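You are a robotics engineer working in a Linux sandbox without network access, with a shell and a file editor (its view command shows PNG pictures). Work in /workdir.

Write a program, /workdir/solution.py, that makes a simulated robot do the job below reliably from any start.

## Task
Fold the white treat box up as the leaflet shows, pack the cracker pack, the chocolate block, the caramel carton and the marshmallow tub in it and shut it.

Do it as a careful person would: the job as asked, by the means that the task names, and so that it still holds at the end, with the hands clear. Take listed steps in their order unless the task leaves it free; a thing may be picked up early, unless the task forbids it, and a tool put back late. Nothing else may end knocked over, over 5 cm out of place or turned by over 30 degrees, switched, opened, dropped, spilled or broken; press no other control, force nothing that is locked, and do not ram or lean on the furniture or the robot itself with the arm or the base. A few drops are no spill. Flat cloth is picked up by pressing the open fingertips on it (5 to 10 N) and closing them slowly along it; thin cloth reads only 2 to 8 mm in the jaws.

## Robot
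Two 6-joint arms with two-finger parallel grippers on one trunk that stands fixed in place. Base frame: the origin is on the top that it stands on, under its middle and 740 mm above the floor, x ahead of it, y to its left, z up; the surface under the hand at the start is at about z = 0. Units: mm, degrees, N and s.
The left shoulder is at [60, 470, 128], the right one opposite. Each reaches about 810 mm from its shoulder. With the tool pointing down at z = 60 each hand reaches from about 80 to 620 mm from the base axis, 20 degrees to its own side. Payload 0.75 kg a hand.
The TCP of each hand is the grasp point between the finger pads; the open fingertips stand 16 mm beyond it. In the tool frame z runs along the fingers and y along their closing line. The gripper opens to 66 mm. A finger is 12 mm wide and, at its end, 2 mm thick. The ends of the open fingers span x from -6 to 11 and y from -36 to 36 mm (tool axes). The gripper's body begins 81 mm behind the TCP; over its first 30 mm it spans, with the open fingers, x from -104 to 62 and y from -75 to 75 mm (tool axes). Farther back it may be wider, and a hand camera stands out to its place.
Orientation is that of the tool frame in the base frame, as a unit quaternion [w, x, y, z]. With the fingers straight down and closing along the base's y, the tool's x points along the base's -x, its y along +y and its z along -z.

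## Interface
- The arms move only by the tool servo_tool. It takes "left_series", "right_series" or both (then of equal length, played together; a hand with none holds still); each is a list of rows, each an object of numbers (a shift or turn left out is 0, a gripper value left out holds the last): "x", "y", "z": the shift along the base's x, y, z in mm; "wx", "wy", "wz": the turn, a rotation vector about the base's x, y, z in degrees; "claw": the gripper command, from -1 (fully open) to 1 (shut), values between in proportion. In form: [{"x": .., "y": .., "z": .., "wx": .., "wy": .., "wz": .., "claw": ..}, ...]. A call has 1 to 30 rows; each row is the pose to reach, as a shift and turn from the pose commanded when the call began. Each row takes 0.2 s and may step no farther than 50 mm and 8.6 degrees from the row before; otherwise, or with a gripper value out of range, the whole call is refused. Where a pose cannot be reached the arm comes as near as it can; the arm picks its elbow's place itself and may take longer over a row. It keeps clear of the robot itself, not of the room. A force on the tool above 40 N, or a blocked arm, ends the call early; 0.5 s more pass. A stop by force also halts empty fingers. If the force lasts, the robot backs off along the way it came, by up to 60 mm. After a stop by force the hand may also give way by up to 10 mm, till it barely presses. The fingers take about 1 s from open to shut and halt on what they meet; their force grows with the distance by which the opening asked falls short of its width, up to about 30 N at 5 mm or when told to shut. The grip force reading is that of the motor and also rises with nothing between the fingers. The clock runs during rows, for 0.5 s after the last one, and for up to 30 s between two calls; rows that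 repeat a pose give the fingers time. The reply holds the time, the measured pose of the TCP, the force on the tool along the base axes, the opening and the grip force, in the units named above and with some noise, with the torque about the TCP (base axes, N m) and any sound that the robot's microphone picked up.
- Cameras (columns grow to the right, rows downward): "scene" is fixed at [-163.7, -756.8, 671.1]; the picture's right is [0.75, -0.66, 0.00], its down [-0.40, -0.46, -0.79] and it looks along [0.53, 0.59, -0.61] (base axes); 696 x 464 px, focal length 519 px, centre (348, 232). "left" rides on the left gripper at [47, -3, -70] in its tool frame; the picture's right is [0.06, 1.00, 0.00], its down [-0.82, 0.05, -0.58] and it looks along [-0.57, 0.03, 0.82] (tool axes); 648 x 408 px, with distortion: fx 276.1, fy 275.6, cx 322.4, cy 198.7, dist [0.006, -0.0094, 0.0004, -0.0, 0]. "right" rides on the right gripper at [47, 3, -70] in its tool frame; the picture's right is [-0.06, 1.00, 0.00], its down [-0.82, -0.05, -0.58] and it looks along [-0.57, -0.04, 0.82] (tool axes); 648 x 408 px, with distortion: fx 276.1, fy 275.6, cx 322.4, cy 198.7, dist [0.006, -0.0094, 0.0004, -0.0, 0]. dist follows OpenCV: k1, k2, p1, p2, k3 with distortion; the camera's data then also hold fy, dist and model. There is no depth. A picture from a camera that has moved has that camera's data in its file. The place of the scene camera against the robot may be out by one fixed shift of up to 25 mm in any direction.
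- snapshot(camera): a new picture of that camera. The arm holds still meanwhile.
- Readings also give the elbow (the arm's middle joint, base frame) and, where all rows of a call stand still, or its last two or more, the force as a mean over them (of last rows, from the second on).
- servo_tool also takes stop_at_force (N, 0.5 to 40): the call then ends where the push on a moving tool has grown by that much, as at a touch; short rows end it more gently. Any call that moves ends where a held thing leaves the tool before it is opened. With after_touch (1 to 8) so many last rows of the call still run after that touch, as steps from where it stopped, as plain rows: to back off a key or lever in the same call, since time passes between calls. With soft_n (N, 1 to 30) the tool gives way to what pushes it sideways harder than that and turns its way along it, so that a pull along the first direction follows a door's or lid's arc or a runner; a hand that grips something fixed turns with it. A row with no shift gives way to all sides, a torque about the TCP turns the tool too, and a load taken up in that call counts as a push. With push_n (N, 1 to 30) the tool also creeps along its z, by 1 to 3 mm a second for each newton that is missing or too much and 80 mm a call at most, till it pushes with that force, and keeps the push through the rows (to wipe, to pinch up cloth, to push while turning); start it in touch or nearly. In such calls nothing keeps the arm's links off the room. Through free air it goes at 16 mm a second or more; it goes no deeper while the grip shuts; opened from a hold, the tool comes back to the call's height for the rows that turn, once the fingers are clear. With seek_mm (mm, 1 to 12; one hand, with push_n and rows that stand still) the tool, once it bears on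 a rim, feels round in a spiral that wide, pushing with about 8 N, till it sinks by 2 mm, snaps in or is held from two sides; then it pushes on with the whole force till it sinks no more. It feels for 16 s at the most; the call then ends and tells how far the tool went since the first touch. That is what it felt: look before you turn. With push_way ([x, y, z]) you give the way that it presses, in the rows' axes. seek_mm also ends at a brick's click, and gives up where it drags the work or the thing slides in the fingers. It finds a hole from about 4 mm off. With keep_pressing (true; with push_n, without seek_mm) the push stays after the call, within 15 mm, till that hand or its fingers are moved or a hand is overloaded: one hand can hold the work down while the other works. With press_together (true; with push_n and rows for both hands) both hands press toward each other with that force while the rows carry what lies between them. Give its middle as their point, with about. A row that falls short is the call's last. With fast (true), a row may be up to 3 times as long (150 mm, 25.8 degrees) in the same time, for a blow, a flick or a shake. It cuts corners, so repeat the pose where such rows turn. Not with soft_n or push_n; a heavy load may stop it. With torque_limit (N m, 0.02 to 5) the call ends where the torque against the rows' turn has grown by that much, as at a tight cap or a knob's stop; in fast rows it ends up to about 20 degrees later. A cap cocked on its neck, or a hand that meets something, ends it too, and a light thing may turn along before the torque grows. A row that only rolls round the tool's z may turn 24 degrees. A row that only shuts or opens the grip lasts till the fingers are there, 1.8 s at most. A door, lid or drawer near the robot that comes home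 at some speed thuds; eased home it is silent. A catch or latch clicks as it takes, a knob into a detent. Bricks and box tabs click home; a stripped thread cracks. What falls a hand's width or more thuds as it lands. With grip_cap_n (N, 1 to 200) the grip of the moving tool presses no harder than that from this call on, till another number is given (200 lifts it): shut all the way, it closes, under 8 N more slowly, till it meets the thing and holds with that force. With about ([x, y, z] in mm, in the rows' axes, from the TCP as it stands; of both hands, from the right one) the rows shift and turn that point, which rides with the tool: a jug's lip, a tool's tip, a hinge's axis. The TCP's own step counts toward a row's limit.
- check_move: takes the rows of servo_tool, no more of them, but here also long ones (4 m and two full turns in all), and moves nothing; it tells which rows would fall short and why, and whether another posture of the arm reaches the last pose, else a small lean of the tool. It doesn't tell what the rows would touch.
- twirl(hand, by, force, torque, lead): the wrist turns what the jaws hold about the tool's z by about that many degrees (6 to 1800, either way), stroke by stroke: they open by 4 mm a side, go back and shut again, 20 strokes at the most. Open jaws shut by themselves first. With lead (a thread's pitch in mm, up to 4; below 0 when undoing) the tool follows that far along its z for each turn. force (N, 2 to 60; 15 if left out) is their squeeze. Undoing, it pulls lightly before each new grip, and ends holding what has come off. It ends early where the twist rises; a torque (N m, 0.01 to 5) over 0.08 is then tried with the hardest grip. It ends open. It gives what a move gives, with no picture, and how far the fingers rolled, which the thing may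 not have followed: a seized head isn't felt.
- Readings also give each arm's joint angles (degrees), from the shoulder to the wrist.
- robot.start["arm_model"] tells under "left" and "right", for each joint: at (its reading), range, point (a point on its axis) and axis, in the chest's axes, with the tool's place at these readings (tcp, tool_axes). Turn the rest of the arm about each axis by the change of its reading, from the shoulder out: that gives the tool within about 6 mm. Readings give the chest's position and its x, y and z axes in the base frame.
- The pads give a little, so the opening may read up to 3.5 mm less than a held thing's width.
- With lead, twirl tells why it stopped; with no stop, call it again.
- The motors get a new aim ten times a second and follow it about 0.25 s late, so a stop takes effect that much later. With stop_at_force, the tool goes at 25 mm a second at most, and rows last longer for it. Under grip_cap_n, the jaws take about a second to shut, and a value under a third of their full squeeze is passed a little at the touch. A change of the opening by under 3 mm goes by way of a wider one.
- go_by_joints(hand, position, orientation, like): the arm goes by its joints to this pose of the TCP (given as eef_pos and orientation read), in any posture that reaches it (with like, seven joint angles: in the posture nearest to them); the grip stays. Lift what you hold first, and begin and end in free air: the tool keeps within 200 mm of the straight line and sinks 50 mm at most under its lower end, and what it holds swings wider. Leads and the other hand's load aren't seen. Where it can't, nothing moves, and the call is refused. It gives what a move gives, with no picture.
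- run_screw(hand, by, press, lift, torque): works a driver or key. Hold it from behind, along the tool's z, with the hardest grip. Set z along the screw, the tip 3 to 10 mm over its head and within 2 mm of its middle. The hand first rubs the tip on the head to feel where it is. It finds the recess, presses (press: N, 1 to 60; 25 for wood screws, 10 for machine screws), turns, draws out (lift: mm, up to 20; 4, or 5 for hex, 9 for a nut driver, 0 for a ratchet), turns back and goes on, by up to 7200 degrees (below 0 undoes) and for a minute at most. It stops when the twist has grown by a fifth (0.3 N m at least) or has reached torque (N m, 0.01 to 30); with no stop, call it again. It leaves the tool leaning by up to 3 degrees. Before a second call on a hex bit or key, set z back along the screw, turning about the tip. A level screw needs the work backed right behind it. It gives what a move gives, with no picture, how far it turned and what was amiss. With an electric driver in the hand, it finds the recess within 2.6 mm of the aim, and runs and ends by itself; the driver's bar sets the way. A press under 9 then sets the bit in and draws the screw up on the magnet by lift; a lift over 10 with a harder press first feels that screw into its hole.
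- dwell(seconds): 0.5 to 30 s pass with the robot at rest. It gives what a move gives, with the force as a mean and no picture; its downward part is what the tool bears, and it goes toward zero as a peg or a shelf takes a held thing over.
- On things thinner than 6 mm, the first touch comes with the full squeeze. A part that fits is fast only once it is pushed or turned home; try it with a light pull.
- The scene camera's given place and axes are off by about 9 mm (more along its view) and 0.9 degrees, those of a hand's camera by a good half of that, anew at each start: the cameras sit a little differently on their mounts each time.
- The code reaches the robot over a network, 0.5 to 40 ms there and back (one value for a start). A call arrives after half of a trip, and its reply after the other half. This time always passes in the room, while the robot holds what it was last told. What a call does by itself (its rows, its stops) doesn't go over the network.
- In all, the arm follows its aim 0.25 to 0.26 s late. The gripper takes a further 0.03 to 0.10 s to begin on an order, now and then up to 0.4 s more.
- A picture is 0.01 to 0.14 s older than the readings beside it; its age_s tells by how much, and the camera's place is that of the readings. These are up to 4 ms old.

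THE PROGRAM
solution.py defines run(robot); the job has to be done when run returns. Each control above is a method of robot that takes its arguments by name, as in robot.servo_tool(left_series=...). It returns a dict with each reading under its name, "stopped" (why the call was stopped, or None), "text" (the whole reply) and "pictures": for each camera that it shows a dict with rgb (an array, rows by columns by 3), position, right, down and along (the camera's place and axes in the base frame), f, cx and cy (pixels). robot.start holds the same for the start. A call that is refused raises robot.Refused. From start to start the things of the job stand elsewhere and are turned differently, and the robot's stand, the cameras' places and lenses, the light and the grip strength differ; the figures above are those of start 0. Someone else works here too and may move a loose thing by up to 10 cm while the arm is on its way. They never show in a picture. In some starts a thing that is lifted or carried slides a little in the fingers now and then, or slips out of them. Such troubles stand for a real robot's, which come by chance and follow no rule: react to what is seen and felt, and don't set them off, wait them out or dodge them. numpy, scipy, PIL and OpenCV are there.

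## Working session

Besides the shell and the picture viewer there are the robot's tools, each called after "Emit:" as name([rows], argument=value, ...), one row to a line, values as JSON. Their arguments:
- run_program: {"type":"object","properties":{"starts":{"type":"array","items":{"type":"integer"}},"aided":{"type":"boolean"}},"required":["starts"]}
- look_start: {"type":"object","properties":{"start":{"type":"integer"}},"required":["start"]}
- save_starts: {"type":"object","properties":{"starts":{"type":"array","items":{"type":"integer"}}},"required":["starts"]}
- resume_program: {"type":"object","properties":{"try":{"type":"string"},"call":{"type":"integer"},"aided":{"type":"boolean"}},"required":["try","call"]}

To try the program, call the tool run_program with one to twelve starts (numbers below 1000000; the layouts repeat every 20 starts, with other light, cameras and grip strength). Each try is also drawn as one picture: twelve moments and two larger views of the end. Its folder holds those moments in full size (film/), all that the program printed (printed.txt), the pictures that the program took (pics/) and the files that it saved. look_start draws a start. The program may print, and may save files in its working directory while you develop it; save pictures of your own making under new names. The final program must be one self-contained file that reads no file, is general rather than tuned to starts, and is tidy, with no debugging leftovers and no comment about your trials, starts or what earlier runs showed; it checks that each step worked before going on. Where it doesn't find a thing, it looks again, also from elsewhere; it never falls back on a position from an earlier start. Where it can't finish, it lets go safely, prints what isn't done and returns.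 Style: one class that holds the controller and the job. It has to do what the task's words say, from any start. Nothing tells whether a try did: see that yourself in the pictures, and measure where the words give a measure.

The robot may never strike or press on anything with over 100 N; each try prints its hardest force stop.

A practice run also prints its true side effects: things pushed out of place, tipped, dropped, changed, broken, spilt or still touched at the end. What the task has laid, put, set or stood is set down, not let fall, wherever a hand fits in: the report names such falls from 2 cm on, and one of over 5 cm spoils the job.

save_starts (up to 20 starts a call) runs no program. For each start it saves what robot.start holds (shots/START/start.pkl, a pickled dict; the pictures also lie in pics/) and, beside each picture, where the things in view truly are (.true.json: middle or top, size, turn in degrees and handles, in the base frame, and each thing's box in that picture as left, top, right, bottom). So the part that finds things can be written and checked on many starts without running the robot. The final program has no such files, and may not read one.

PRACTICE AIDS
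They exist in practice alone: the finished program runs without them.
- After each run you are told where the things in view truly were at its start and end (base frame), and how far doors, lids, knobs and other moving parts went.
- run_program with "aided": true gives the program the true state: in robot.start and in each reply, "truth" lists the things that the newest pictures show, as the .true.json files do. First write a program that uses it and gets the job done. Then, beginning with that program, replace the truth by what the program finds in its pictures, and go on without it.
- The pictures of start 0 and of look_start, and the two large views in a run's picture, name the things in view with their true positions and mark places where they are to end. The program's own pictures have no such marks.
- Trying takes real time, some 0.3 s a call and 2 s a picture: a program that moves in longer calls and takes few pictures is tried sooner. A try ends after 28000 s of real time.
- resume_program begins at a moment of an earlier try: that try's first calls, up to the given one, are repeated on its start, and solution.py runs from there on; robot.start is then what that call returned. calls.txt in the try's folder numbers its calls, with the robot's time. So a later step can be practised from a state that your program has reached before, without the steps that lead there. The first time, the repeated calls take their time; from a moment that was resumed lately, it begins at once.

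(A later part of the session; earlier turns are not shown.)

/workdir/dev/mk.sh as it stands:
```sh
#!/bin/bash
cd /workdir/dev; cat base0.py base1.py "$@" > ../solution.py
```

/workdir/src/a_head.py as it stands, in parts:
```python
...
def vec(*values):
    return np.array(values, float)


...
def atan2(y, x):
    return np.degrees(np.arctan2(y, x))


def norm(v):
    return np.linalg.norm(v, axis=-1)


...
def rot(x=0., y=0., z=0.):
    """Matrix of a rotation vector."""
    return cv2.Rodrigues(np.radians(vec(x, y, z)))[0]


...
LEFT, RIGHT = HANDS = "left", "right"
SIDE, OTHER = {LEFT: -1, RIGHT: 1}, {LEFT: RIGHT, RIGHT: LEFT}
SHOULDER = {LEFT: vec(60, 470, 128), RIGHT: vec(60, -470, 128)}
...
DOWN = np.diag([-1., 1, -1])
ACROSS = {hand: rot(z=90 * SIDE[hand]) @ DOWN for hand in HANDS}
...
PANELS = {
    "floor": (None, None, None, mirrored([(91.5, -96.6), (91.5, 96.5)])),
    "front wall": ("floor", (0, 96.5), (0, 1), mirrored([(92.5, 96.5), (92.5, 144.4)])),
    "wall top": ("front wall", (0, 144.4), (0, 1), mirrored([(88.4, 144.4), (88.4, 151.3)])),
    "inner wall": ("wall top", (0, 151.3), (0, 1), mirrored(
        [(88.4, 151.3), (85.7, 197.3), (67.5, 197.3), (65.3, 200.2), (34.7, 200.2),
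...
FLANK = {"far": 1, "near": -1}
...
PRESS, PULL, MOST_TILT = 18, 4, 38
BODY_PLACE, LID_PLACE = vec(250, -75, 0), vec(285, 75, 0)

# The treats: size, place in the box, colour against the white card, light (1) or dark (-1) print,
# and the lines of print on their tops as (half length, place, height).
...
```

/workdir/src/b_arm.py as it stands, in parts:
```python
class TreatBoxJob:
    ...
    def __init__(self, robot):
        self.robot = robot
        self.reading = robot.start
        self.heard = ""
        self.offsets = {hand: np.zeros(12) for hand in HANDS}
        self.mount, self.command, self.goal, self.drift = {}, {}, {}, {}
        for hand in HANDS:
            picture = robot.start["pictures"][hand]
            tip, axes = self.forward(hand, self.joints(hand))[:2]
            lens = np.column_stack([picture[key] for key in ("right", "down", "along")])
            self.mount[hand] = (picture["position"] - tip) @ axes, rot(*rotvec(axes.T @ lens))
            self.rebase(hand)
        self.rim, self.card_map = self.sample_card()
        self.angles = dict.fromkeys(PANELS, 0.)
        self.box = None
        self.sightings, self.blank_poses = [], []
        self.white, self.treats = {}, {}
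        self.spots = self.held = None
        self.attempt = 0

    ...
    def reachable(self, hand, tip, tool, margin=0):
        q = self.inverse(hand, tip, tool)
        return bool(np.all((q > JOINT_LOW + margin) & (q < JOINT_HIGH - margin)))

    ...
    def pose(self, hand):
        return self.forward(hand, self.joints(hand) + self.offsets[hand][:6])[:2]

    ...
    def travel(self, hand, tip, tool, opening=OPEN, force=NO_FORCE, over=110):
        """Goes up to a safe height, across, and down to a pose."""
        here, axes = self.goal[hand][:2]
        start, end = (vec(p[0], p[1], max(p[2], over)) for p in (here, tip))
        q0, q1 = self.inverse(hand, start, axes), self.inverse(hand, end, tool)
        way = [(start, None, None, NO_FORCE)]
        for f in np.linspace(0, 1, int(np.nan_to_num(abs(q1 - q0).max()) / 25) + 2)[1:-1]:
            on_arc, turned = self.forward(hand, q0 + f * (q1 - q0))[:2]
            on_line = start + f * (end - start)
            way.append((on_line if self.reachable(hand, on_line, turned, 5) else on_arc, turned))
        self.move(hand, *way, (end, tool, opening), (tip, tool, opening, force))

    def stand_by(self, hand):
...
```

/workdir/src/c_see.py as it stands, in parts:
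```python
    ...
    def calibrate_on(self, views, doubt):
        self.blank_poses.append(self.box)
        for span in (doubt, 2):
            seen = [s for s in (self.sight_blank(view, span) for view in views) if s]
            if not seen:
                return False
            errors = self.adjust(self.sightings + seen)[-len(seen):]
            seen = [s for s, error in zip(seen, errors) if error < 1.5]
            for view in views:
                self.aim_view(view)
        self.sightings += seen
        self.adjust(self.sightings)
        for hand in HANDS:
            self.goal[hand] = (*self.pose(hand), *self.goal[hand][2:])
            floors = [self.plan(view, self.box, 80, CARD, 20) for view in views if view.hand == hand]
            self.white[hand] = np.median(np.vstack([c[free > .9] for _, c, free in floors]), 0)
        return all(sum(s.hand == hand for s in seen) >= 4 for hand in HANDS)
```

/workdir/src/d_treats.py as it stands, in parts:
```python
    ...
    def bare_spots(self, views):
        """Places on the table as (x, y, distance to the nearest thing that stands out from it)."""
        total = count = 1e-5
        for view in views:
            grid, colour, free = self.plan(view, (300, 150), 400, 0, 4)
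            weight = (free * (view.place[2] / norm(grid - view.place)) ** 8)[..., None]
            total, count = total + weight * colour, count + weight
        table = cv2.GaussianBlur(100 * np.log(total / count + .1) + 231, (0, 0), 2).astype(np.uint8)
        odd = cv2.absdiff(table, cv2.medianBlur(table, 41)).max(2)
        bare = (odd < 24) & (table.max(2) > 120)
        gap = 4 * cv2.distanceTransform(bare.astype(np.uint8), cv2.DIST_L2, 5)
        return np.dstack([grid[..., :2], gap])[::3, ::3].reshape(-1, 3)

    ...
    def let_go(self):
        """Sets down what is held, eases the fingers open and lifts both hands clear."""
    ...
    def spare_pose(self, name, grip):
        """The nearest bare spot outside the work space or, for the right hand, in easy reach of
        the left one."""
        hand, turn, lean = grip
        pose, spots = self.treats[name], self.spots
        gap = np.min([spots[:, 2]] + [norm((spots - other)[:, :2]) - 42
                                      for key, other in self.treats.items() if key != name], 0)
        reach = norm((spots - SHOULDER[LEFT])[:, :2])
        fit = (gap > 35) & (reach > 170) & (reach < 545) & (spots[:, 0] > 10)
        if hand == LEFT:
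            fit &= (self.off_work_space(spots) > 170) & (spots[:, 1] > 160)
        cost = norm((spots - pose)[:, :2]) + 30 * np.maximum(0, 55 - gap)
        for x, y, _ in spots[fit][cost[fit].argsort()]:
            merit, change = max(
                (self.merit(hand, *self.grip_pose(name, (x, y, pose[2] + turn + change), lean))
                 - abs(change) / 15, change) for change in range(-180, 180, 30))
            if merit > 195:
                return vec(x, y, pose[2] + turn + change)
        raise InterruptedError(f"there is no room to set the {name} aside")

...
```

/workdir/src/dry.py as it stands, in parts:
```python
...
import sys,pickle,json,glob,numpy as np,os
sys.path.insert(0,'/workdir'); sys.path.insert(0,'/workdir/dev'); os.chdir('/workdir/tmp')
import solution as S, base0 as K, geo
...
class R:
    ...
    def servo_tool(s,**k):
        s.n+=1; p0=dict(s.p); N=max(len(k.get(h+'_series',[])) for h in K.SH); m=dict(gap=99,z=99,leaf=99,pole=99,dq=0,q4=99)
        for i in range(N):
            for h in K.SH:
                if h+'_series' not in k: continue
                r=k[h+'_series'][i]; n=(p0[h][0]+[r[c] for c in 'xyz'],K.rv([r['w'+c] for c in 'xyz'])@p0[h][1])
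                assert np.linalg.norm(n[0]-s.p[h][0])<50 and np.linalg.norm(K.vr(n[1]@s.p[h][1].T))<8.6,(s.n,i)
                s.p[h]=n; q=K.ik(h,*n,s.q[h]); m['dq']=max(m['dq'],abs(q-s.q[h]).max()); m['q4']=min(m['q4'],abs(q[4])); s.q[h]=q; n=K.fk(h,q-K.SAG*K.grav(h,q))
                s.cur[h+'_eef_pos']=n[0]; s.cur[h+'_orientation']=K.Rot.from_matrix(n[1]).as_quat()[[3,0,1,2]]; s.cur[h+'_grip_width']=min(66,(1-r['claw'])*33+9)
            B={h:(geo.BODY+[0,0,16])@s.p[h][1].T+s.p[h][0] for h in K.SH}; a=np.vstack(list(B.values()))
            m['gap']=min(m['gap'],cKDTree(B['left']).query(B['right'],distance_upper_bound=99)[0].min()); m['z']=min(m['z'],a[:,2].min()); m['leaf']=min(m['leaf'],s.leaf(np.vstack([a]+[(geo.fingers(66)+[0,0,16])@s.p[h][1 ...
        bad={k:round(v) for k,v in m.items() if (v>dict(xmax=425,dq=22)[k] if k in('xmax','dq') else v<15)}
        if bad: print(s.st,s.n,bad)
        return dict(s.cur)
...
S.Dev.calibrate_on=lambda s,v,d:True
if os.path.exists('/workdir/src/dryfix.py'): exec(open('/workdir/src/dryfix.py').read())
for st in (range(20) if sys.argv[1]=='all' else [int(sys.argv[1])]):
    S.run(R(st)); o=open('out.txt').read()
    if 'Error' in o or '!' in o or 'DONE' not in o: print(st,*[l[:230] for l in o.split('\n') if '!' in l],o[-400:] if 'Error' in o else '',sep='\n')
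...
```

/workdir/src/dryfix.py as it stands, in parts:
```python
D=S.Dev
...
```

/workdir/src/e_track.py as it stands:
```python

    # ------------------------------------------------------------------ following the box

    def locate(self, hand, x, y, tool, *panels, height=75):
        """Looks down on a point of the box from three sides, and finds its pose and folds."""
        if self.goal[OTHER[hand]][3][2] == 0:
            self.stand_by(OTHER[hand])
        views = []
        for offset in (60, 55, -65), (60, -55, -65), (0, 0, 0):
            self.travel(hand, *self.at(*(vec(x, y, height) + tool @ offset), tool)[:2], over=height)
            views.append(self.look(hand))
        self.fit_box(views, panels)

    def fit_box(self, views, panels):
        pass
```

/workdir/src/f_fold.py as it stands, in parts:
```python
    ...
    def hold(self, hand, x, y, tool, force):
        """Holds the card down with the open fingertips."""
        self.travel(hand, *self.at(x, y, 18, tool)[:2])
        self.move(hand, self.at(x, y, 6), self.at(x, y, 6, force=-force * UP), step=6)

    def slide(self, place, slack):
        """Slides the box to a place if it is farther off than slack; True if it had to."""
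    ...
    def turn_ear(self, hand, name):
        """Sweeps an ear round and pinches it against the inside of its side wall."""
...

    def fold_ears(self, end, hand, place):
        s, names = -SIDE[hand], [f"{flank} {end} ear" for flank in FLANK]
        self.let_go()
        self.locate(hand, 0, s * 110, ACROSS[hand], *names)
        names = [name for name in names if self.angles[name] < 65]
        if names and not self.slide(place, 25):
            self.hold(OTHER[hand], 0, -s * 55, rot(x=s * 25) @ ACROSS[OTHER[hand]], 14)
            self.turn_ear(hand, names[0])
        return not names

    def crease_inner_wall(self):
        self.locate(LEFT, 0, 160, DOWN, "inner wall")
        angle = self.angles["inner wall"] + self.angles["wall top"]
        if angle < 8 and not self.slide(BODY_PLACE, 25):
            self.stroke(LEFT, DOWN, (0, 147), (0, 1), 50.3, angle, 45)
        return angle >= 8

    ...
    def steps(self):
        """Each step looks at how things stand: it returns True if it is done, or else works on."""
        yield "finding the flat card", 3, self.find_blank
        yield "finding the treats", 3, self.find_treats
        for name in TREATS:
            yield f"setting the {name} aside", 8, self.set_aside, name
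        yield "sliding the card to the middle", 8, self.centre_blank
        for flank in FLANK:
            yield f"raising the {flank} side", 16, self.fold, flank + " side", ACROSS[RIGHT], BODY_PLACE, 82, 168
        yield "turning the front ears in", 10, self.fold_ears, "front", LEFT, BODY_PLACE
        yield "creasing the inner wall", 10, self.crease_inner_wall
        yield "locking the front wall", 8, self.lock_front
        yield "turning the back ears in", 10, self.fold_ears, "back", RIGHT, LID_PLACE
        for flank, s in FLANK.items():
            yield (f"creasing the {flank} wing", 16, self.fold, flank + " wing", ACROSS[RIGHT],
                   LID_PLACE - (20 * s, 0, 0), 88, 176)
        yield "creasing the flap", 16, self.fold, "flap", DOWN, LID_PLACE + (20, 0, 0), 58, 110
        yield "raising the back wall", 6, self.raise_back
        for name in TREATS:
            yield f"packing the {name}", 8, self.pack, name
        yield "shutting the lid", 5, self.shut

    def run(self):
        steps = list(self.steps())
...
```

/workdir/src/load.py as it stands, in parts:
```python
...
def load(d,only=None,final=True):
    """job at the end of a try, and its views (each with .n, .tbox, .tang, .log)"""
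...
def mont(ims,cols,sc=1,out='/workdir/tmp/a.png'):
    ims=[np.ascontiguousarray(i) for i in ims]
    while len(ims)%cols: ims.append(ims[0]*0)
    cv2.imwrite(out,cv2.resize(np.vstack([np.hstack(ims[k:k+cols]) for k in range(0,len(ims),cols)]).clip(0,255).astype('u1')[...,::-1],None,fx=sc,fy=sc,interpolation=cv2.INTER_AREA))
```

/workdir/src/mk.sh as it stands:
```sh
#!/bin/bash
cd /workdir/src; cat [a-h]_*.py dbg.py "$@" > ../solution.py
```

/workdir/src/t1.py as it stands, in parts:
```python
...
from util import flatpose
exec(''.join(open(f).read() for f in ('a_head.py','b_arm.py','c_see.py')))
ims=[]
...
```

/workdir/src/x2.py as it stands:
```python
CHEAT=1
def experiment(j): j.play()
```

```bash
cd /workdir/src; python3 - <<'E'
s=open('f_fold.py').read()
a=s.index("    def fold_ears"); b=s.index("    def crease_inner_wall")
s=s[:a]+'''    def fold_ear(self, name, place):
        sx, sy = np.sign(PANELS[name][1])
        hand = LEFT if sy > 0 else RIGHT
        self.locate(hand, sx * 50, sy * 120, ACROSS[hand], name)
        if self.angles[name] > 65:
            return True
        if not self.slide(place, 25):
            self.hold(OTHER[hand], -10 * sx, -40 * sy,
                      rot(x=20 * sy) @ rot(z=25 * sx * sy) @ ACROSS[OTHER[hand]], 14)
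            self.turn_ear(hand, name)
            self.let_go()
        return False

'''+s[b:]
a=s.index("        for flank in FLANK:\n            yield f\"raising"); b=s.index('        yield "raising the back wall"')
s=s[:a]+'''        for flank in FLANK:
            yield (f"raising the {flank} side", 16, self.fold, flank + " side", ACROSS[RIGHT],
                   BODY_PLACE + ASIDE[flank], 82, 168)
        for flank in FLANK:
            yield (f"turning the {flank} front ear in", 8, self.fold_ear, flank + " front ear",
                   BODY_PLACE + ASIDE[flank])
        yield "creasing the inner wall", 10, self.crease_inner_wall
        yield "locking the front wall", 8, self.lock_front
        for flank in FLANK:
            yield (f"turning the {flank} back ear in", 8, self.fold_ear, flank + " back ear",
                   LID_PLACE + 3 * ASIDE["far"])
        for flank in FLANK:
            yield (f"creasing the {flank} wing", 16, self.fold, flank + " wing", ACROSS[RIGHT],
                   LID_PLACE + ASIDE[flank], 88, 176)
        yield "creasing the flap", 16, self.fold, "flap", DOWN, LID_PLACE + ASIDE["near"], 58, 110
'''+s[b:]
open('f_fold.py','w').write(s)
s=open('a_head.py').read()
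s=s.replace("vec(285, 75, 0)\n","vec(285, 75, 0)\nASIDE = {\"far\": vec(-20, 0, 0), \"near\": vec(20, 0, 0)}\n")
open('a_head.py','w').write(s)
s=open('e_track.py').read()
s=s.replace("        if self.goal[OTHER[hand]][3][2] == 0:\n    ","")
open('e_track.py','w').write(s)
s=open('dry.py').read()
s=s.replace("if bad: print(s.st,s.n,bad)","for k,v in bad.items(): key=(S.CUR.title.replace(' the',''),k); BAD[key]=(max if k=='dq' else min)(BAD.get(key,v),v)")
s=s.replace("    S.run(R(st));","    BAD={}; S.FULL=st in(1,3) or len(sys.argv[1])<3; S.run(R(st)); print(st,*['%s:%s=%d;'%(*k,v) for k,v in BAD.items()]);").replace("(range(20) if sys.argv[1]=='all' else","(range(int(sys.argv[1][3]),20,2) if sys.argv[1][:3]=='all' else")
open('dry.py','w').write(s)
open('dryfix.py','a').write('''_steps=D.steps
def _st2(s):
    S.CUR=s
    for t in _steps(s):
        s.title=t[0]
        if S.FULL or t[0].split()[0] in('finding','setting','sliding','packing'):
            if 'packing' in t[0] and not S.FULL: s.box=S.LID_PLACE+(20,0,0)
            yield t
D.steps=_st2
''')
E
sed -i "s#os.chdir('/workdir/tmp')#os.makedirs('/workdir/tmp/'+sys.argv[1],exist_ok=True); os.chdir('/workdir/tmp/'+sys.argv[1])#" dry.py
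./mk.sh x2.py; (python3 dry.py all0 & python3 dry.py all1; wait) | cut -c1-400
```

```text
0
2
4
6
8 setting cracker pack aside:pole=6;
10
12
14
16
18
dry done
1 raising far side:z=14; turning near front ear in:gap=13; turning near back ear in:gap=13;
3 raising far side:z=14; turning near front ear in:gap=13; turning near back ear in:gap=13;
5
7
9 setting marshmallow tub aside:leaf=15;
11
13
15
17
19
dry done
```

```bash
cd /workdir/src; python3 - <<'E'
s=open('b_arm.py').read()
s=s.replace('''        for f in np.linspace(0, 1, int(np.nan_to_num(abs(q1 - q0).max()) / 25) + 2)[1:-1]:
''','''        stages = int(max(np.nan_to_num(abs(q1 - q0).max()) / 25, norm(end - start) / 60))
        for f in np.linspace(0, 1, stages + 2)[1:-1]:
''').replace('''            on_line = start + f * (end - start)
''','''            on_line = start + f * (end - start)
            if norm(on_line[:2]) < 160:
                on_line[0] = np.sqrt(160 ** 2 - on_line[1] ** 2)
''').replace("Goes up to a safe height, across, and down to a pose.","Goes up to a safe height, across and round the trunk, and down to a pose.")
open('b_arm.py','w').write(s)
E
./mk.sh x2.py; python3 dry.py 008
```

```text
8
dry done
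```

Emit:
run_program(starts=[201,203,204,208], aided=true)

```text
start 201: the program ran to its end; ended at 90 s after 53 calls; force stops 0; side effects: none; picture: runs/049_start201/film.png
truly, at the start (base frame, mm): white treat box middle [153.0, -191.0, 2.0], turned 170.0 degrees; cracker pack middle [220.0, 80.0, 15.0], turned -123.0 degrees; chocolate block middle [247.0, 212.0, 10.0], turned 99.0 degrees; caramel carton middle [362.0, 268.0, 15.0], turned -88.0 degrees; marshmallow tub middle [360.0, -4.0, 18.0], turned -44.0 degrees; white treat box left front ear middle [288.0, -90.0, 2.0], turned to -0.0 degrees (shut 90.0, open 0.0); box leaflet middle [532.0, -169.0, 133.0], turned -89.0 degrees; white treat box left side middle [267.0, -211.0, 2.0], turned to 0.0 degrees (shut 90.0, open 0.0); white treat box front wall middle [174.0, -72.0, 2.0], turned to -0.0 degrees (shut 90.0, open 0.0); top shoot middle [410.0, 427.0, 29.0], turned -90.0 degrees; white treat box wall top middle [179.0, -45.0, 2.0], turned to -0.0 degrees (shut 90.0, open 0.0); white treat box inner wall middle [184.0, -18.0, 2.0], turned to 0.0 degrees (shut 90.0, open 0.0); coconut collar middle [300.0, 390.0, 15.0], turned -90.0 degrees; small coconut middle [410.0, 479.0, 21.0], turned -90.0 degrees; white treat box left back ear middle [246.0, -329.0, 2.0], turned to 0.0 degrees (shut 90.0, open 0.0); large trunk ring middle [325.0, 495.0, 8.0], turned -90.0 degrees
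truly, at the end (base frame, mm): white treat box middle [153.0, -191.0, 2.0], turned 170.0 degrees; cracker pack middle [220.0, 80.0, 15.0], turned -123.0 degrees; white treat box inside top [153.0, -192.0, 3.0], turned 170.0 degrees; chocolate block middle [247.0, 212.0, 10.0], turned 99.0 degrees; caramel carton middle [362.0, 268.0, 15.0], turned -88.0 degrees; marshmallow tub middle [360.0, -4.0, 18.0], turned -44.0 degrees; white treat box front wall middle [174.0, -72.0, 2.0], turned to -0.0 degrees (shut 90.0, open 0.0); white treat box wall top middle [179.0, -45.0, 2.0], turned to -0.0 degrees (shut 90.0, open 0.0); white treat box inner wall middle [184.0, -18.0, 2.0], turned to 0.0 degrees (shut 90.0, open 0.0); white treat box left front ear middle [288.0, -90.0, 2.0], turned to -0.0 degrees (shut 90.0, open 0.0); white treat box right front ear middle [61.0, -50.0, 2.0], turned to -0.0 degrees (shut 90.0, open 0.0); white treat box left side middle [267.0, -211.0, 2.0], turned to 0.0 degrees (shut 90.0, open 0.0); white treat box right side middle [39.0, -170.0, 2.0], turned to 0.0 degrees (shut 90.0, open 0.0); white treat box left back ear middle [246.0, -329.0, 2.0], turned to 0.0 degrees (shut 90.0, open 0.0); white treat box left lid wing middle [215.0, -445.0, 2.0], turned to 0.0 degrees (shut 90.0, open 0.0); white treat box back wall middle [132.0, -309.0, 2.0], turned to -0.0 degrees (shut 90.0, open 0.0)
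truly, parts that move: white treat box left front ear turns from 90 (shut) to 0 (open) degrees: -0 at the start, -0 to -0 on the way, -0 at the end; white treat box left side turns from 90 (shut) to 0 (open) degrees: 0 at the start, 0 to 0 on the way, 0 at the end; white treat box front wall turns from 90 (shut) to 0 (open) degrees: -0 at the start, -0 to -0 on the way, -0 at the end; white treat box wall top turns from 90 (shut) to 0 (open) degrees: -0 at the start, -0 to -0 on the way, -0 at the end; white treat box inner wall turns from 90 (shut) to 0 (open) degrees: 0 at the start, 0 to 0 on the way, 0 at the end; white treat box left back ear turns from 90 (shut) to 0 (open) degrees: 0 at the start, 0 to 0 on the way, 0 at the end; white treat box left lid wing turns from 90 (shut) to 0 (open) degrees: 0 at the start, 0 to 0 on the way, 0 at the end; white treat box back wall turns from 90 (shut) to 0 (open) degrees: -0 at the start, -0 to -0 on the way, -0 at the end

start 203: the program ran to its end; ended at 89 s after 53 calls; force stops 0; side effects: none; picture: runs/049_start203/film.png
truly, at the start (base frame, mm): white treat box middle [247.0, -321.0, 2.0], turned 168.0 degrees; cracker pack middle [125.0, -3.0, 15.0], turned 34.0 degrees; white treat box inside top [246.0, -323.0, 3.0], turned 168.0 degrees; chocolate block middle [401.0, 74.0, 10.0], turned -84.0 degrees; caramel carton middle [72.0, 103.0, 15.0], turned 107.0 degrees; marshmallow tub middle [228.0, 22.0, 18.0], turned -22.0 degrees; small coconut middle [410.0, 431.0, 21.0], turned -90.0 degrees; small coconut middle [410.0, 379.0, 21.0], turned -90.0 degrees; large trunk ring middle [325.0, 480.0, 8.0], turned -90.0 degrees; coconut holder middle [410.0, 405.0, 7.0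], turned -90.0 degrees; white treat box left side middle [360.0, -345.0, 2.0], turned to 0.0 degrees (shut 90.0, open 0.0); box leaflet middle [530.0, -341.0, 133.0], turned -93.0 degrees; large trunk ring middle [325.0, 395.0, 8.0], turned -90.0 degrees; palm leaflet middle [547.0, 620.0, 133.0], turned -90.0 degrees; top shoot middle [410.0, 327.0, 29.0], turned -90.0 degrees; white treat box left front ear middle [384.0, -225.0, 2.0], turned to -0.0 degrees (shut 90.0, open 0.0)
truly, at the end (base frame, mm): white treat box middle [247.0, -321.0, 2.0], turned 168.0 degrees; cracker pack middle [125.0, -3.0, 15.0], turned 34.0 degrees; white treat box inside top [246.0, -323.0, 3.0], turned 168.0 degrees; chocolate block middle [401.0, 74.0, 10.0], turned -84.0 degrees; caramel carton middle [72.0, 103.0, 15.0], turned 107.0 degrees; marshmallow tub middle [228.0, 22.0, 18.0], turned -22.0 degrees; white treat box inner wall middle [282.0, -150.0, 2.0], turned to 0.0 degrees (shut 90.0, open 0.0); white treat box wall top middle [276.0, -176.0, 2.0], turned to -0.0 degrees (shut 90.0, open 0.0); white treat box right front ear middle [158.0, -178.0, 2.0], turned to -0.0 degrees (shut 90.0, open 0.0); white treat box front wall middle [271.0, -203.0, 2.0], turned to -0.0 degrees (shut 90.0, open 0.0); white treat box left side middle [360.0, -345.0, 2.0], turned to 0.0 degrees (shut 90.0, open 0.0); white treat box back wall middle [222.0, -440.0, 2.0], turned to -0.0 degrees (shut 90.0, open 0.0); white treat box right side middle [133.0, -298.0, 2.0], turned to 0.0 degrees (shut 90.0, open 0.0); white treat box left front ear middle [384.0, -225.0, 2.0], turned to -0.0 degrees (shut 90.0, open 0.0); white treat box left back ear middle [336.0, -462.0, 2.0], turned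 to 0.0 degrees (shut 90.0, open 0.0); box leaflet middle [530.0, -341.0, 133.0], turned -93.0 degrees
truly, parts that move: white treat box left side turns from 90 (shut) to 0 (open) degrees: 0 at the start, 0 to 0 on the way, 0 at the end; white treat box left front ear turns from 90 (shut) to 0 (open) degrees: -0 at the start, -0 to -0 on the way, -0 at the end; white treat box back wall turns from 90 (shut) to 0 (open) degrees: -0 at the start, -0 to -0 on the way, -0 at the end; white treat box right side turns from 90 (shut) to 0 (open) degrees: 0 at the start, 0 to 0 on the way, 0 at the end; white treat box front wall turns from 90 (shut) to 0 (open) degrees: -0 at the start, -0 to -0 on the way, -0 at the end; white treat box right back ear turns from 90 (shut) to 0 (open) degrees: 0 at the start, 0 to 0 on the way, 0 at the end; white treat box right front ear turns from 90 (shut) to 0 (open) degrees: -0 at the start, -0 to -0 on the way, -0 at the end; white treat box wall top turns from 90 (shut) to 0 (open) degrees: -0 at the start, -0 to -0 on the way, -0 at the end

start 204: the program ran to its end; ended at 94 s after 54 calls; force stops 0; side effects: none; picture: runs/049_start204/film.png
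truly, at the start (base frame, mm): white treat box middle [192.0, -269.0, 2.0], turned 177.0 degrees; cracker pack middle [263.0, 56.0, 15.0], turned -35.0 degrees; white treat box inside top [192.0, -271.0, 3.0], turned 177.0 degrees; chocolate block middle [392.0, -145.0, 10.0], turned -94.0 degrees; caramel carton middle [376.0, 75.0, 15.0], turned -71.0 degrees; marshmallow tub middle [463.0, 136.0, 18.0], turned 96.0 degrees; white treat box left side middle [307.0, -275.0, 2.0], turned to 0.0 degrees (shut 90.0, open 0.0); white treat box left front ear middle [314.0, -153.0, 2.0], turned to -0.0 degrees (shut 90.0, open 0.0); white treat box inner wall middle [201.0, -95.0, 2.0], turned to 0.0 degrees (shut 90.0, open 0.0); white treat box left back ear middle [301.0, -395.0, 2.0], turned to 0.0 degrees (shut 90.0, open 0.0); white treat box wall top middle [200.0, -121.0, 2.0], turned to -0.0 degrees (shut 90.0, open 0.0); coconut collar middle [350.0, 290.0, 15.0], turned -90.0 degrees; white treat box front wall middle [198.0, -149.0, 2.0], turned to -0.0 degrees (shut 90.0, open 0.0); white treat box back wall middle [186.0, -390.0, 2.0], turned to -0.0 degrees (shut 90.0, open 0.0); box leaflet middle [595.0, -262.0, 133.0], turned -92.0 degrees; palm crown middle [230.0, 290.0, 13.0], turned -90.0 degrees
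truly, at the end (base frame, mm): white treat box middle [192.0, -269.0, 2.0], turned 177.0 degrees; cracker pack middle [263.0, 56.0, 15.0], turned -35.0 degrees; white treat box inside top [192.0, -271.0, 3.0], turned 177.0 degrees; chocolate block middle [392.0, -145.0, 10.0], turned -94.0 degrees; caramel carton middle [376.0, 75.0, 15.0], turned -71.0 degrees; marshmallow tub middle [463.0, 136.0, 18.0], turned 96.0 degrees; white treat box inner wall middle [201.0, -95.0, 2.0], turned to 0.0 degrees (shut 90.0, open 0.0); white treat box wall top middle [200.0, -121.0, 2.0], turned to -0.0 degrees (shut 90.0, open 0.0); white treat box left front ear middle [314.0, -153.0, 2.0], turned to -0.0 degrees (shut 90.0, open 0.0); white treat box front wall middle [198.0, -149.0, 2.0], turned to -0.0 degrees (shut 90.0, open 0.0); white treat box left side middle [307.0, -275.0, 2.0], turned to 0.0 degrees (shut 90.0, open 0.0); white treat box left back ear middle [301.0, -395.0, 2.0], turned to 0.0 degrees (shut 90.0, open 0.0); white treat box back wall middle [186.0, -390.0, 2.0], turned to -0.0 degrees (shut 90.0, open 0.0); white treat box right front ear middle [83.0, -141.0, 2.0], turned to -0.0 degrees (shut 90.0, open 0.0); white treat box right side middle [76.0, -263.0, 2.0], turned to 0.0 degrees (shut 90.0, open 0.0); white treat box right back ear middle [70.0, -383.0, 2.0], turned to 0.0 degrees (shut 90.0, open 0.0)
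truly, parts that move: white treat box left side turns from 90 (shut) to 0 (open) degrees: 0 at the start, 0 to 0 on the way, 0 at the end; white treat box left front ear turns from 90 (shut) to 0 (open) degrees: -0 at the start, -0 to -0 on the way, -0 at the end; white treat box inner wall turns from 90 (shut) to 0 (open) degrees: 0 at the start, 0 to 0 on the way, 0 at the end; white treat box left back ear turns from 90 (shut) to 0 (open) degrees: 0 at the start, 0 to 0 on the way, 0 at the end; white treat box wall top turns from 90 (shut) to 0 (open) degrees: -0 at the start, -0 to -0 on the way, -0 at the end; white treat box front wall turns from 90 (shut) to 0 (open) degrees: -0 at the start, -0 to -0 on the way, -0 at the end; white treat box back wall turns from 90 (shut) to 0 (open) degrees: -0 at the start, -0 to -0 on the way, -0 at the end; white treat box right side turns from 90 (shut) to 0 (open) degrees: 0 at the start, 0 to 0 on the way, 0 at the end

start 208: the program ran to its end; ended at 92 s after 53 calls; force stops 0; side effects: none; picture: runs/049_start208/film.png
truly, at the start (base frame, mm): white treat box middle [236.0, -295.0, 2.0], turned 151.0 degrees; cracker pack middle [85.0, -80.0, 15.0], turned -73.0 degrees; white treat box inside top [235.0, -296.0, 3.0], turned 151.0 degrees; chocolate block middle [109.0, 115.0, 10.0], turned -125.0 degrees; caramel carton middle [377.0, 129.0, 15.0], turned -163.0 degrees; marshmallow tub middle [244.0, 28.0, 18.0], turned -115.0 degrees; box leaflet middle [546.0, -262.0, 133.0], turned -90.0 degrees; white treat box inner wall middle [321.0, -142.0, 2.0], turned to 0.0 degrees (shut 90.0, open 0.0); white treat box right front ear middle [195.0, -132.0, 2.0], turned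 to -0.0 degrees (shut 90.0, open 0.0); white treat box left side middle [337.0, -351.0, 2.0], turned to 0.0 degrees (shut 90.0, open 0.0); white treat box wall top middle [308.0, -165.0, 2.0], turned to -0.0 degrees (shut 90.0, open 0.0); white treat box front wall middle [295.0, -189.0, 2.0], turned to -0.0 degrees (shut 90.0, open 0.0); white treat box left front ear middle [397.0, -244.0, 2.0], turned to -0.0 degrees (shut 90.0, open 0.0); white treat box left back ear middle [279.0, -456.0, 2.0], turned to 0.0 degrees (shut 90.0, open 0.0); coconut collar middle [300.0, 290.0, 15.0], turned -90.0 degrees; palm crown middle [180.0, 290.0, 13.0], turned -90.0 degrees
truly, at the end (base frame, mm): white treat box middle [236.0, -295.0, 2.0], turned 151.0 degrees; cracker pack middle [85.0, -80.0, 15.0], turned -73.0 degrees; white treat box inside top [235.0, -296.0, 3.0], turned 151.0 degrees; chocolate block middle [109.0, 115.0, 10.0], turned -125.0 degrees; caramel carton middle [377.0, 129.0, 15.0], turned -163.0 degrees; marshmallow tub middle [244.0, 28.0, 18.0], turned -115.0 degrees; white treat box wall top middle [308.0, -165.0, 2.0], turned to -0.0 degrees (shut 90.0, open 0.0); white treat box right front ear middle [195.0, -132.0, 2.0], turned to -0.0 degrees (shut 90.0, open 0.0); white treat box front wall middle [295.0, -189.0, 2.0], turned to -0.0 degrees (shut 90.0, open 0.0); white treat box inner wall middle [321.0, -142.0, 2.0], turned to 0.0 degrees (shut 90.0, open 0.0); white treat box right side middle [135.0, -239.0, 2.0], turned to 0.0 degrees (shut 90.0, open 0.0); white treat box left front ear middle [397.0, -244.0, 2.0], turned to -0.0 degrees (shut 90.0, open 0.0); white treat box left side middle [337.0, -351.0, 2.0], turned to 0.0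 degrees (shut 90.0, open 0.0); white treat box back wall middle [178.0, -400.0, 2.0], turned to -0.0 degrees (shut 90.0, open 0.0); white treat box left back ear middle [279.0, -456.0, 2.0], turned to 0.0 degrees (shut 90.0, open 0.0); white treat box right back ear middle [77.0, -344.0, 2.0], turned to 0.0 degrees (shut 90.0, open 0.0)
truly, parts that move: white treat box inner wall turns from 90 (shut) to 0 (open) degrees: 0 at the start, 0 to 0 on the way, 0 at the end; white treat box right front ear turns from 90 (shut) to 0 (open) degrees: -0 at the start, -0 to -0 on the way, -0 at the end; white treat box left side turns from 90 (shut) to 0 (open) degrees: 0 at the start, 0 to 0 on the way, 0 at the end; white treat box wall top turns from 90 (shut) to 0 (open) degrees: -0 at the start, -0 to -0 on the way, -0 at the end; white treat box front wall turns from 90 (shut) to 0 (open) degrees: -0 at the start, -0 to -0 on the way, -0 at the end; white treat box left front ear turns from 90 (shut) to 0 (open) degrees: -0 at the start, -0 to -0 on the way, -0 at the end; white treat box left back ear turns from 90 (shut) to 0 (open) degrees: 0 at the start, 0 to 0 on the way, 0 at the end; white treat box back wall turns from 90 (shut) to 0 (open) degrees: -0 at the start, -0 to -0 on the way, -0 at the end
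```

```bash
cd /workdir/src; tail -3 ../runs/049_start201/out.txt; sed -i 's/self.white, self.treats = {}, {}/self.white, self.treats = dict.fromkeys(HANDS, 1), {}/' b_arm.py; sed -i 's/self.white\[hand\] = np.median/self.white[hand] *= np.median/' c_see.py; ./mk.sh x2.py
cat > replay.py <<'E'
# feeds a logged try to the current solution (open loop), to catch Python errors
import sys,pickle,glob,os,cv2
sys.path.insert(0,'/workdir'); d=glob.glob(f'/workdir/runs/{sys.argv[1]}*')[0]; os.chdir('/workdir/tmp'); import solution as S
L=pickle.load(open(d+'/log.pkl','rb')); F=sorted(glob.glob(d+'/pics/*.png'),key=lambda f:int(os.path.basename(f).split('_')[0])); sn=[l for l in L if l['tag']=='snap']
for l,f in zip(sn,F[len(F)-len(sn):]): l['file']=f
class R:
    Refused=KeyboardInterrupt; start=L[0]; i=0
    def nxt(s,tag):
        s.i+=1; l=L[s.i]; assert l['tag']==tag,('diverged',s.i)
        for p in l['pictures'].values(): p['rgb']=cv2.imread(l['file'])[...,::-1]
        return l
    def servo_tool(s,**k): return s.nxt('move')
    def snapshot(s,**k): return s.nxt('snap')
    def dwell(s,**k): return s.nxt('dwell')
S.run(R()); print(open('out.txt').read())
E
python3 replay.py 049_start201 | tail -12
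```

```text
                                                   ~~~~~~~~~~^^^^^^^^^^^
KeyError: 'left'

  File "/workdir/solution.py", line 1258, in servo_tool
    s.before(); r=s.keep('move',s.r.servo_tool(**k))
                                ~~~~~~~~~~~~~~^^^^^
  File "/workdir/src/replay.py", line 12, in servo_tool
    def servo_tool(s,**k): return s.nxt('move')
                                  ~~~~~^^^^^^^^
  File "/workdir/src/replay.py", line 9, in nxt
    s.i+=1; l=L[s.i]; assert l['tag']==tag,('diverged',s.i)
              ~^^^^^
IndexError: list index out of range
```

Emit:
run_program(starts=[204], aided=true)

```text
start 204: the program ran to its end; ended at 521 s after 249 calls; force stops 0; side effects: none; picture: runs/050_start204/film.png
truly, at the start (base frame, mm): white treat box middle [192.0, -269.0, 2.0], turned 177.0 degrees; cracker pack middle [263.0, 56.0, 15.0], turned -35.0 degrees; white treat box inside top [192.0, -271.0, 3.0], turned 177.0 degrees; chocolate block middle [392.0, -145.0, 10.0], turned -94.0 degrees; caramel carton middle [376.0, 75.0, 15.0], turned -71.0 degrees; marshmallow tub middle [463.0, 136.0, 18.0], turned 96.0 degrees; white treat box left side middle [307.0, -275.0, 2.0], turned to 0.0 degrees (shut 90.0, open 0.0); white treat box left front ear middle [314.0, -153.0, 2.0], turned to -0.0 degrees (shut 90.0, open 0.0); white treat box inner wall middle [201.0, -95.0, 2.0], turned to 0.0 degrees (shut 90.0, open 0.0); white treat box left back ear middle [301.0, -395.0, 2.0], turned to 0.0 degrees (shut 90.0, open 0.0); white treat box wall top middle [200.0, -121.0, 2.0], turned to -0.0 degrees (shut 90.0, open 0.0); coconut collar middle [350.0, 290.0, 15.0], turned -90.0 degrees; white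 treat box front wall middle [198.0, -149.0, 2.0], turned to -0.0 degrees (shut 90.0, open 0.0); white treat box back wall middle [186.0, -390.0, 2.0], turned to -0.0 degrees (shut 90.0, open 0.0); box leaflet middle [595.0, -262.0, 133.0], turned -92.0 degrees; palm crown middle [230.0, 290.0, 13.0], turned -90.0 degrees
truly, at the end (base frame, mm): white treat box middle [192.0, -269.0, 2.0], turned 177.0 degrees; cracker pack middle [102.0, 219.0, 15.0], turned -35.0 degrees; white treat box inside top [192.0, -271.0, 3.0], turned 177.0 degrees; chocolate block middle [159.0, 50.0, 10.0], turned -124.0 degrees; caramel carton middle [377.0, 482.0, 31.0], turned -72.0 degrees; marshmallow tub middle [559.0, 253.0, 18.0], turned 97.0 degrees; white treat box inner wall middle [201.0, -95.0, 2.0], turned to 0.0 degrees (shut 90.0, open 0.0); white treat box wall top middle [200.0, -121.0, 2.0], turned to -0.0 degrees (shut 90.0, open 0.0); white treat box front wall middle [198.0, -149.0, 2.0], turned to -0.0 degrees (shut 90.0, open 0.0); white treat box right front ear middle [83.0, -141.0, 2.0], turned to -0.0 degrees (shut 90.0, open 0.0); white treat box left side middle [307.0, -275.0, 2.0], turned to 0.0 degrees (shut 90.0, open 0.0); white treat box back wall middle [186.0, -390.0, 2.0], turned to -0.0 degrees (shut 90.0, open 0.0); white treat box left back ear middle [301.0, -395.0, 2.0], turned to 0.0 degrees (shut 90.0, open 0.0); palm crown middle [230.0, 290.0, 13.0], turned -90.0 degrees; white treat box left front ear middle [314.0, -153.0, 2.0], turned to -0.0 degrees (shut 90.0, open 0.0); white treat box right side middle [76.0, -263.0, 2.0], turned to 0.0 degrees (shut 90.0, open 0.0)
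truly, parts that move: white treat box left side turns from 90 (shut) to 0 (open) degrees: 0 at the start, 0 to 0 on the way, 0 at the end; white treat box left front ear turns from 90 (shut) to 0 (open) degrees: -0 at the start, -0 to -0 on the way, -0 at the end; white treat box inner wall turns from 90 (shut) to 0 (open) degrees: 0 at the start, 0 to 0 on the way, 0 at the end; white treat box left back ear turns from 90 (shut) to 0 (open) degrees: 0 at the start, 0 to 0 on the way, 0 at the end; white treat box wall top turns from 90 (shut) to 0 (open) degrees: -0 at the start, -0 to -0 on the way, -0 at the end; white treat box front wall turns from 90 (shut) to 0 (open) degrees: -0 at the start, -0 to -0 on the way, -0 at the end; white treat box back wall turns from 90 (shut) to 0 (open) degrees: -0 at the start, -0 to -0 on the way, -0 at the end; white treat box right side turns from 90 (shut) to 0 (open) degrees: 0 at the start, 0 to 0 on the way, 0 at the end
```

```bash
cd /workdir; cat runs/050*/out.txt
```

```text
54 cal True [7, 8] box [ 194.9 -269.    -3. ] shift [ 3.1  0.3 -0.1] res 0.24
0 # finding flat card  survey
54 # finding treats  survey
89 # setting marshmallow tub  carry l[465. 135.]>[560. 254.]
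109 # setting cracker pack  carry l[265.  55.]>[104. 218.]
130 # setting caramel carton  carry l[379.  74.]>[380. 482.]
150 # setting chocolate block  carry r[ 395. -145.]>[164.  50.] carry l[162.  50.]>[ 20. 278.] !173 the left hand cannot reach [162.  51.  79.] carry l[162.  51.]>[ 20. 278.] !185 the left hand cannot reach [171.  67.  90.] carry l[162.  50.]>[ 20. 278.] !199 the left hand cannot reach [162.  51.  79.] carry l[161.  50.]>[ 20. 278.] !207 the left hand cannot reach [163.  52.  79.] carry l[161.  50.]>[ 20. 278.] !223 the left hand cannot reach [163.  52.  79.] carry l[162.  50.]>[ 20. 278.] !239 the left hand cannot reach [163.  52.  79.] carry l[162.  51.]>[ 20. 278.] !247 the left hand cannot reach [164.  52.  79.]
249 FAILED
```

```bash
cd /workdir/src; python3 - <<'E'
s=open('b_arm.py').read()
s=s.replace('''            way.append((on_line if self.reachable(hand, on_line, turned, 5) else on_arc, turned))
''','''            bearings = [atan2(*(point - SHOULDER[hand])[1::-1]) for point in (on_line, on_arc)]
            stage = on_line, rot(z=bearings[0] - bearings[1]) @ turned
            way.append(stage if self.reachable(hand, *stage, 5) else (on_arc, turned))
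''')
open('b_arm.py','w').write(s)
s=open('d_treats.py').read()
s=s.replace('''        bare = (odd < 24) & (table.max(2) > 120)
''','''        edges = cv2.morphologyEx(table, cv2.MORPH_GRADIENT, np.ones((5, 5))).max(2)
        bare = (odd < 24) & (edges < 26) & (table.max(2) > 120)
''')
s=s.replace("& (spots[:, 1] > 160)","& (abs(spots[:, 1] - 270) < 110)")
open('d_treats.py','w').write(s)
E
cat > t2.py <<'E'
from load import *
D=pickle.load(open('../tmp/treats.pkl','rb')); ims=[]
for d,T,white in D[:11]+[('../runs/050_start204',0,0)]:
    J,V,L=load(d); J.white=white or J.white; g=J.bare_spots(V[-8:] if white else [v for v in V if 54<v.n<71]); g=g[:,2].reshape(67,67)
    im=np.zeros((67,67,3)); im[g==0]=(255,0,0); im[g>35,1]+=80; im[g>52,1]+=110; ims.append(im.transpose(1,0,2)[::-1,::-1])
mont(ims,6,2.5)
E
python3 t2.py; ./mk.sh x2.py
```

```text
(no output)
```

View /workdir/tmp/a.png

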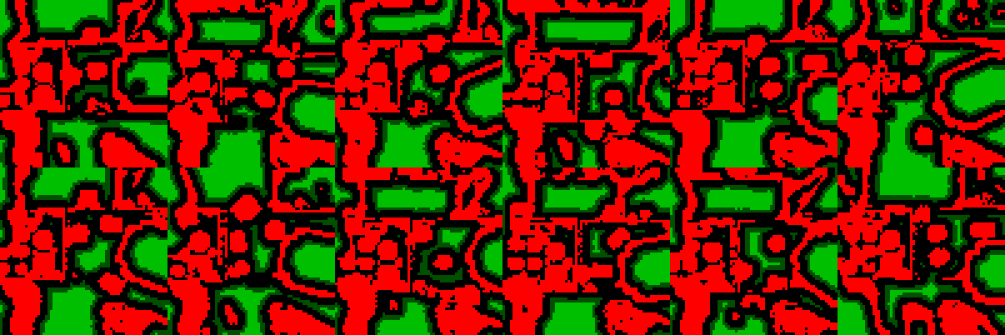

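```bash
cd /workdir/src; cat > t2.py <<'E'
from load import *
J,V,L=load('../runs/050_start204',lambda n:54<n<76)
mont([(v.colour*(.5+.5*v.free[...,None]))[::-1,::-1] for v in V[:9]],5,.42)
E
python3 t2.py
```

```text
(no output)
```

View /workdir/tmp/a.png

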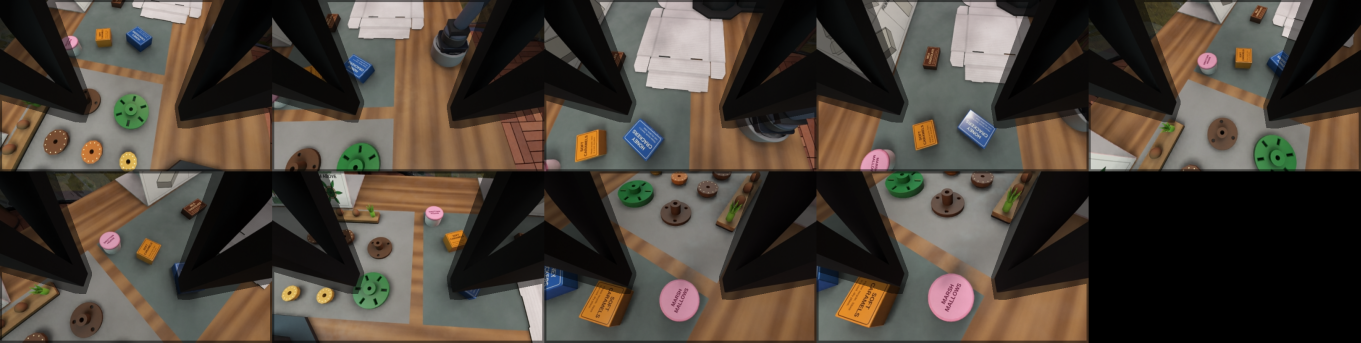

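```bash
cd /workdir/src; sed -i 's/if merit > 195/if merit > 170/; s/(reach < 545)/(reach < 560)/' d_treats.py; ./mk.sh x2.py; python3 dry.py 008
```

```text
8
dry done
```

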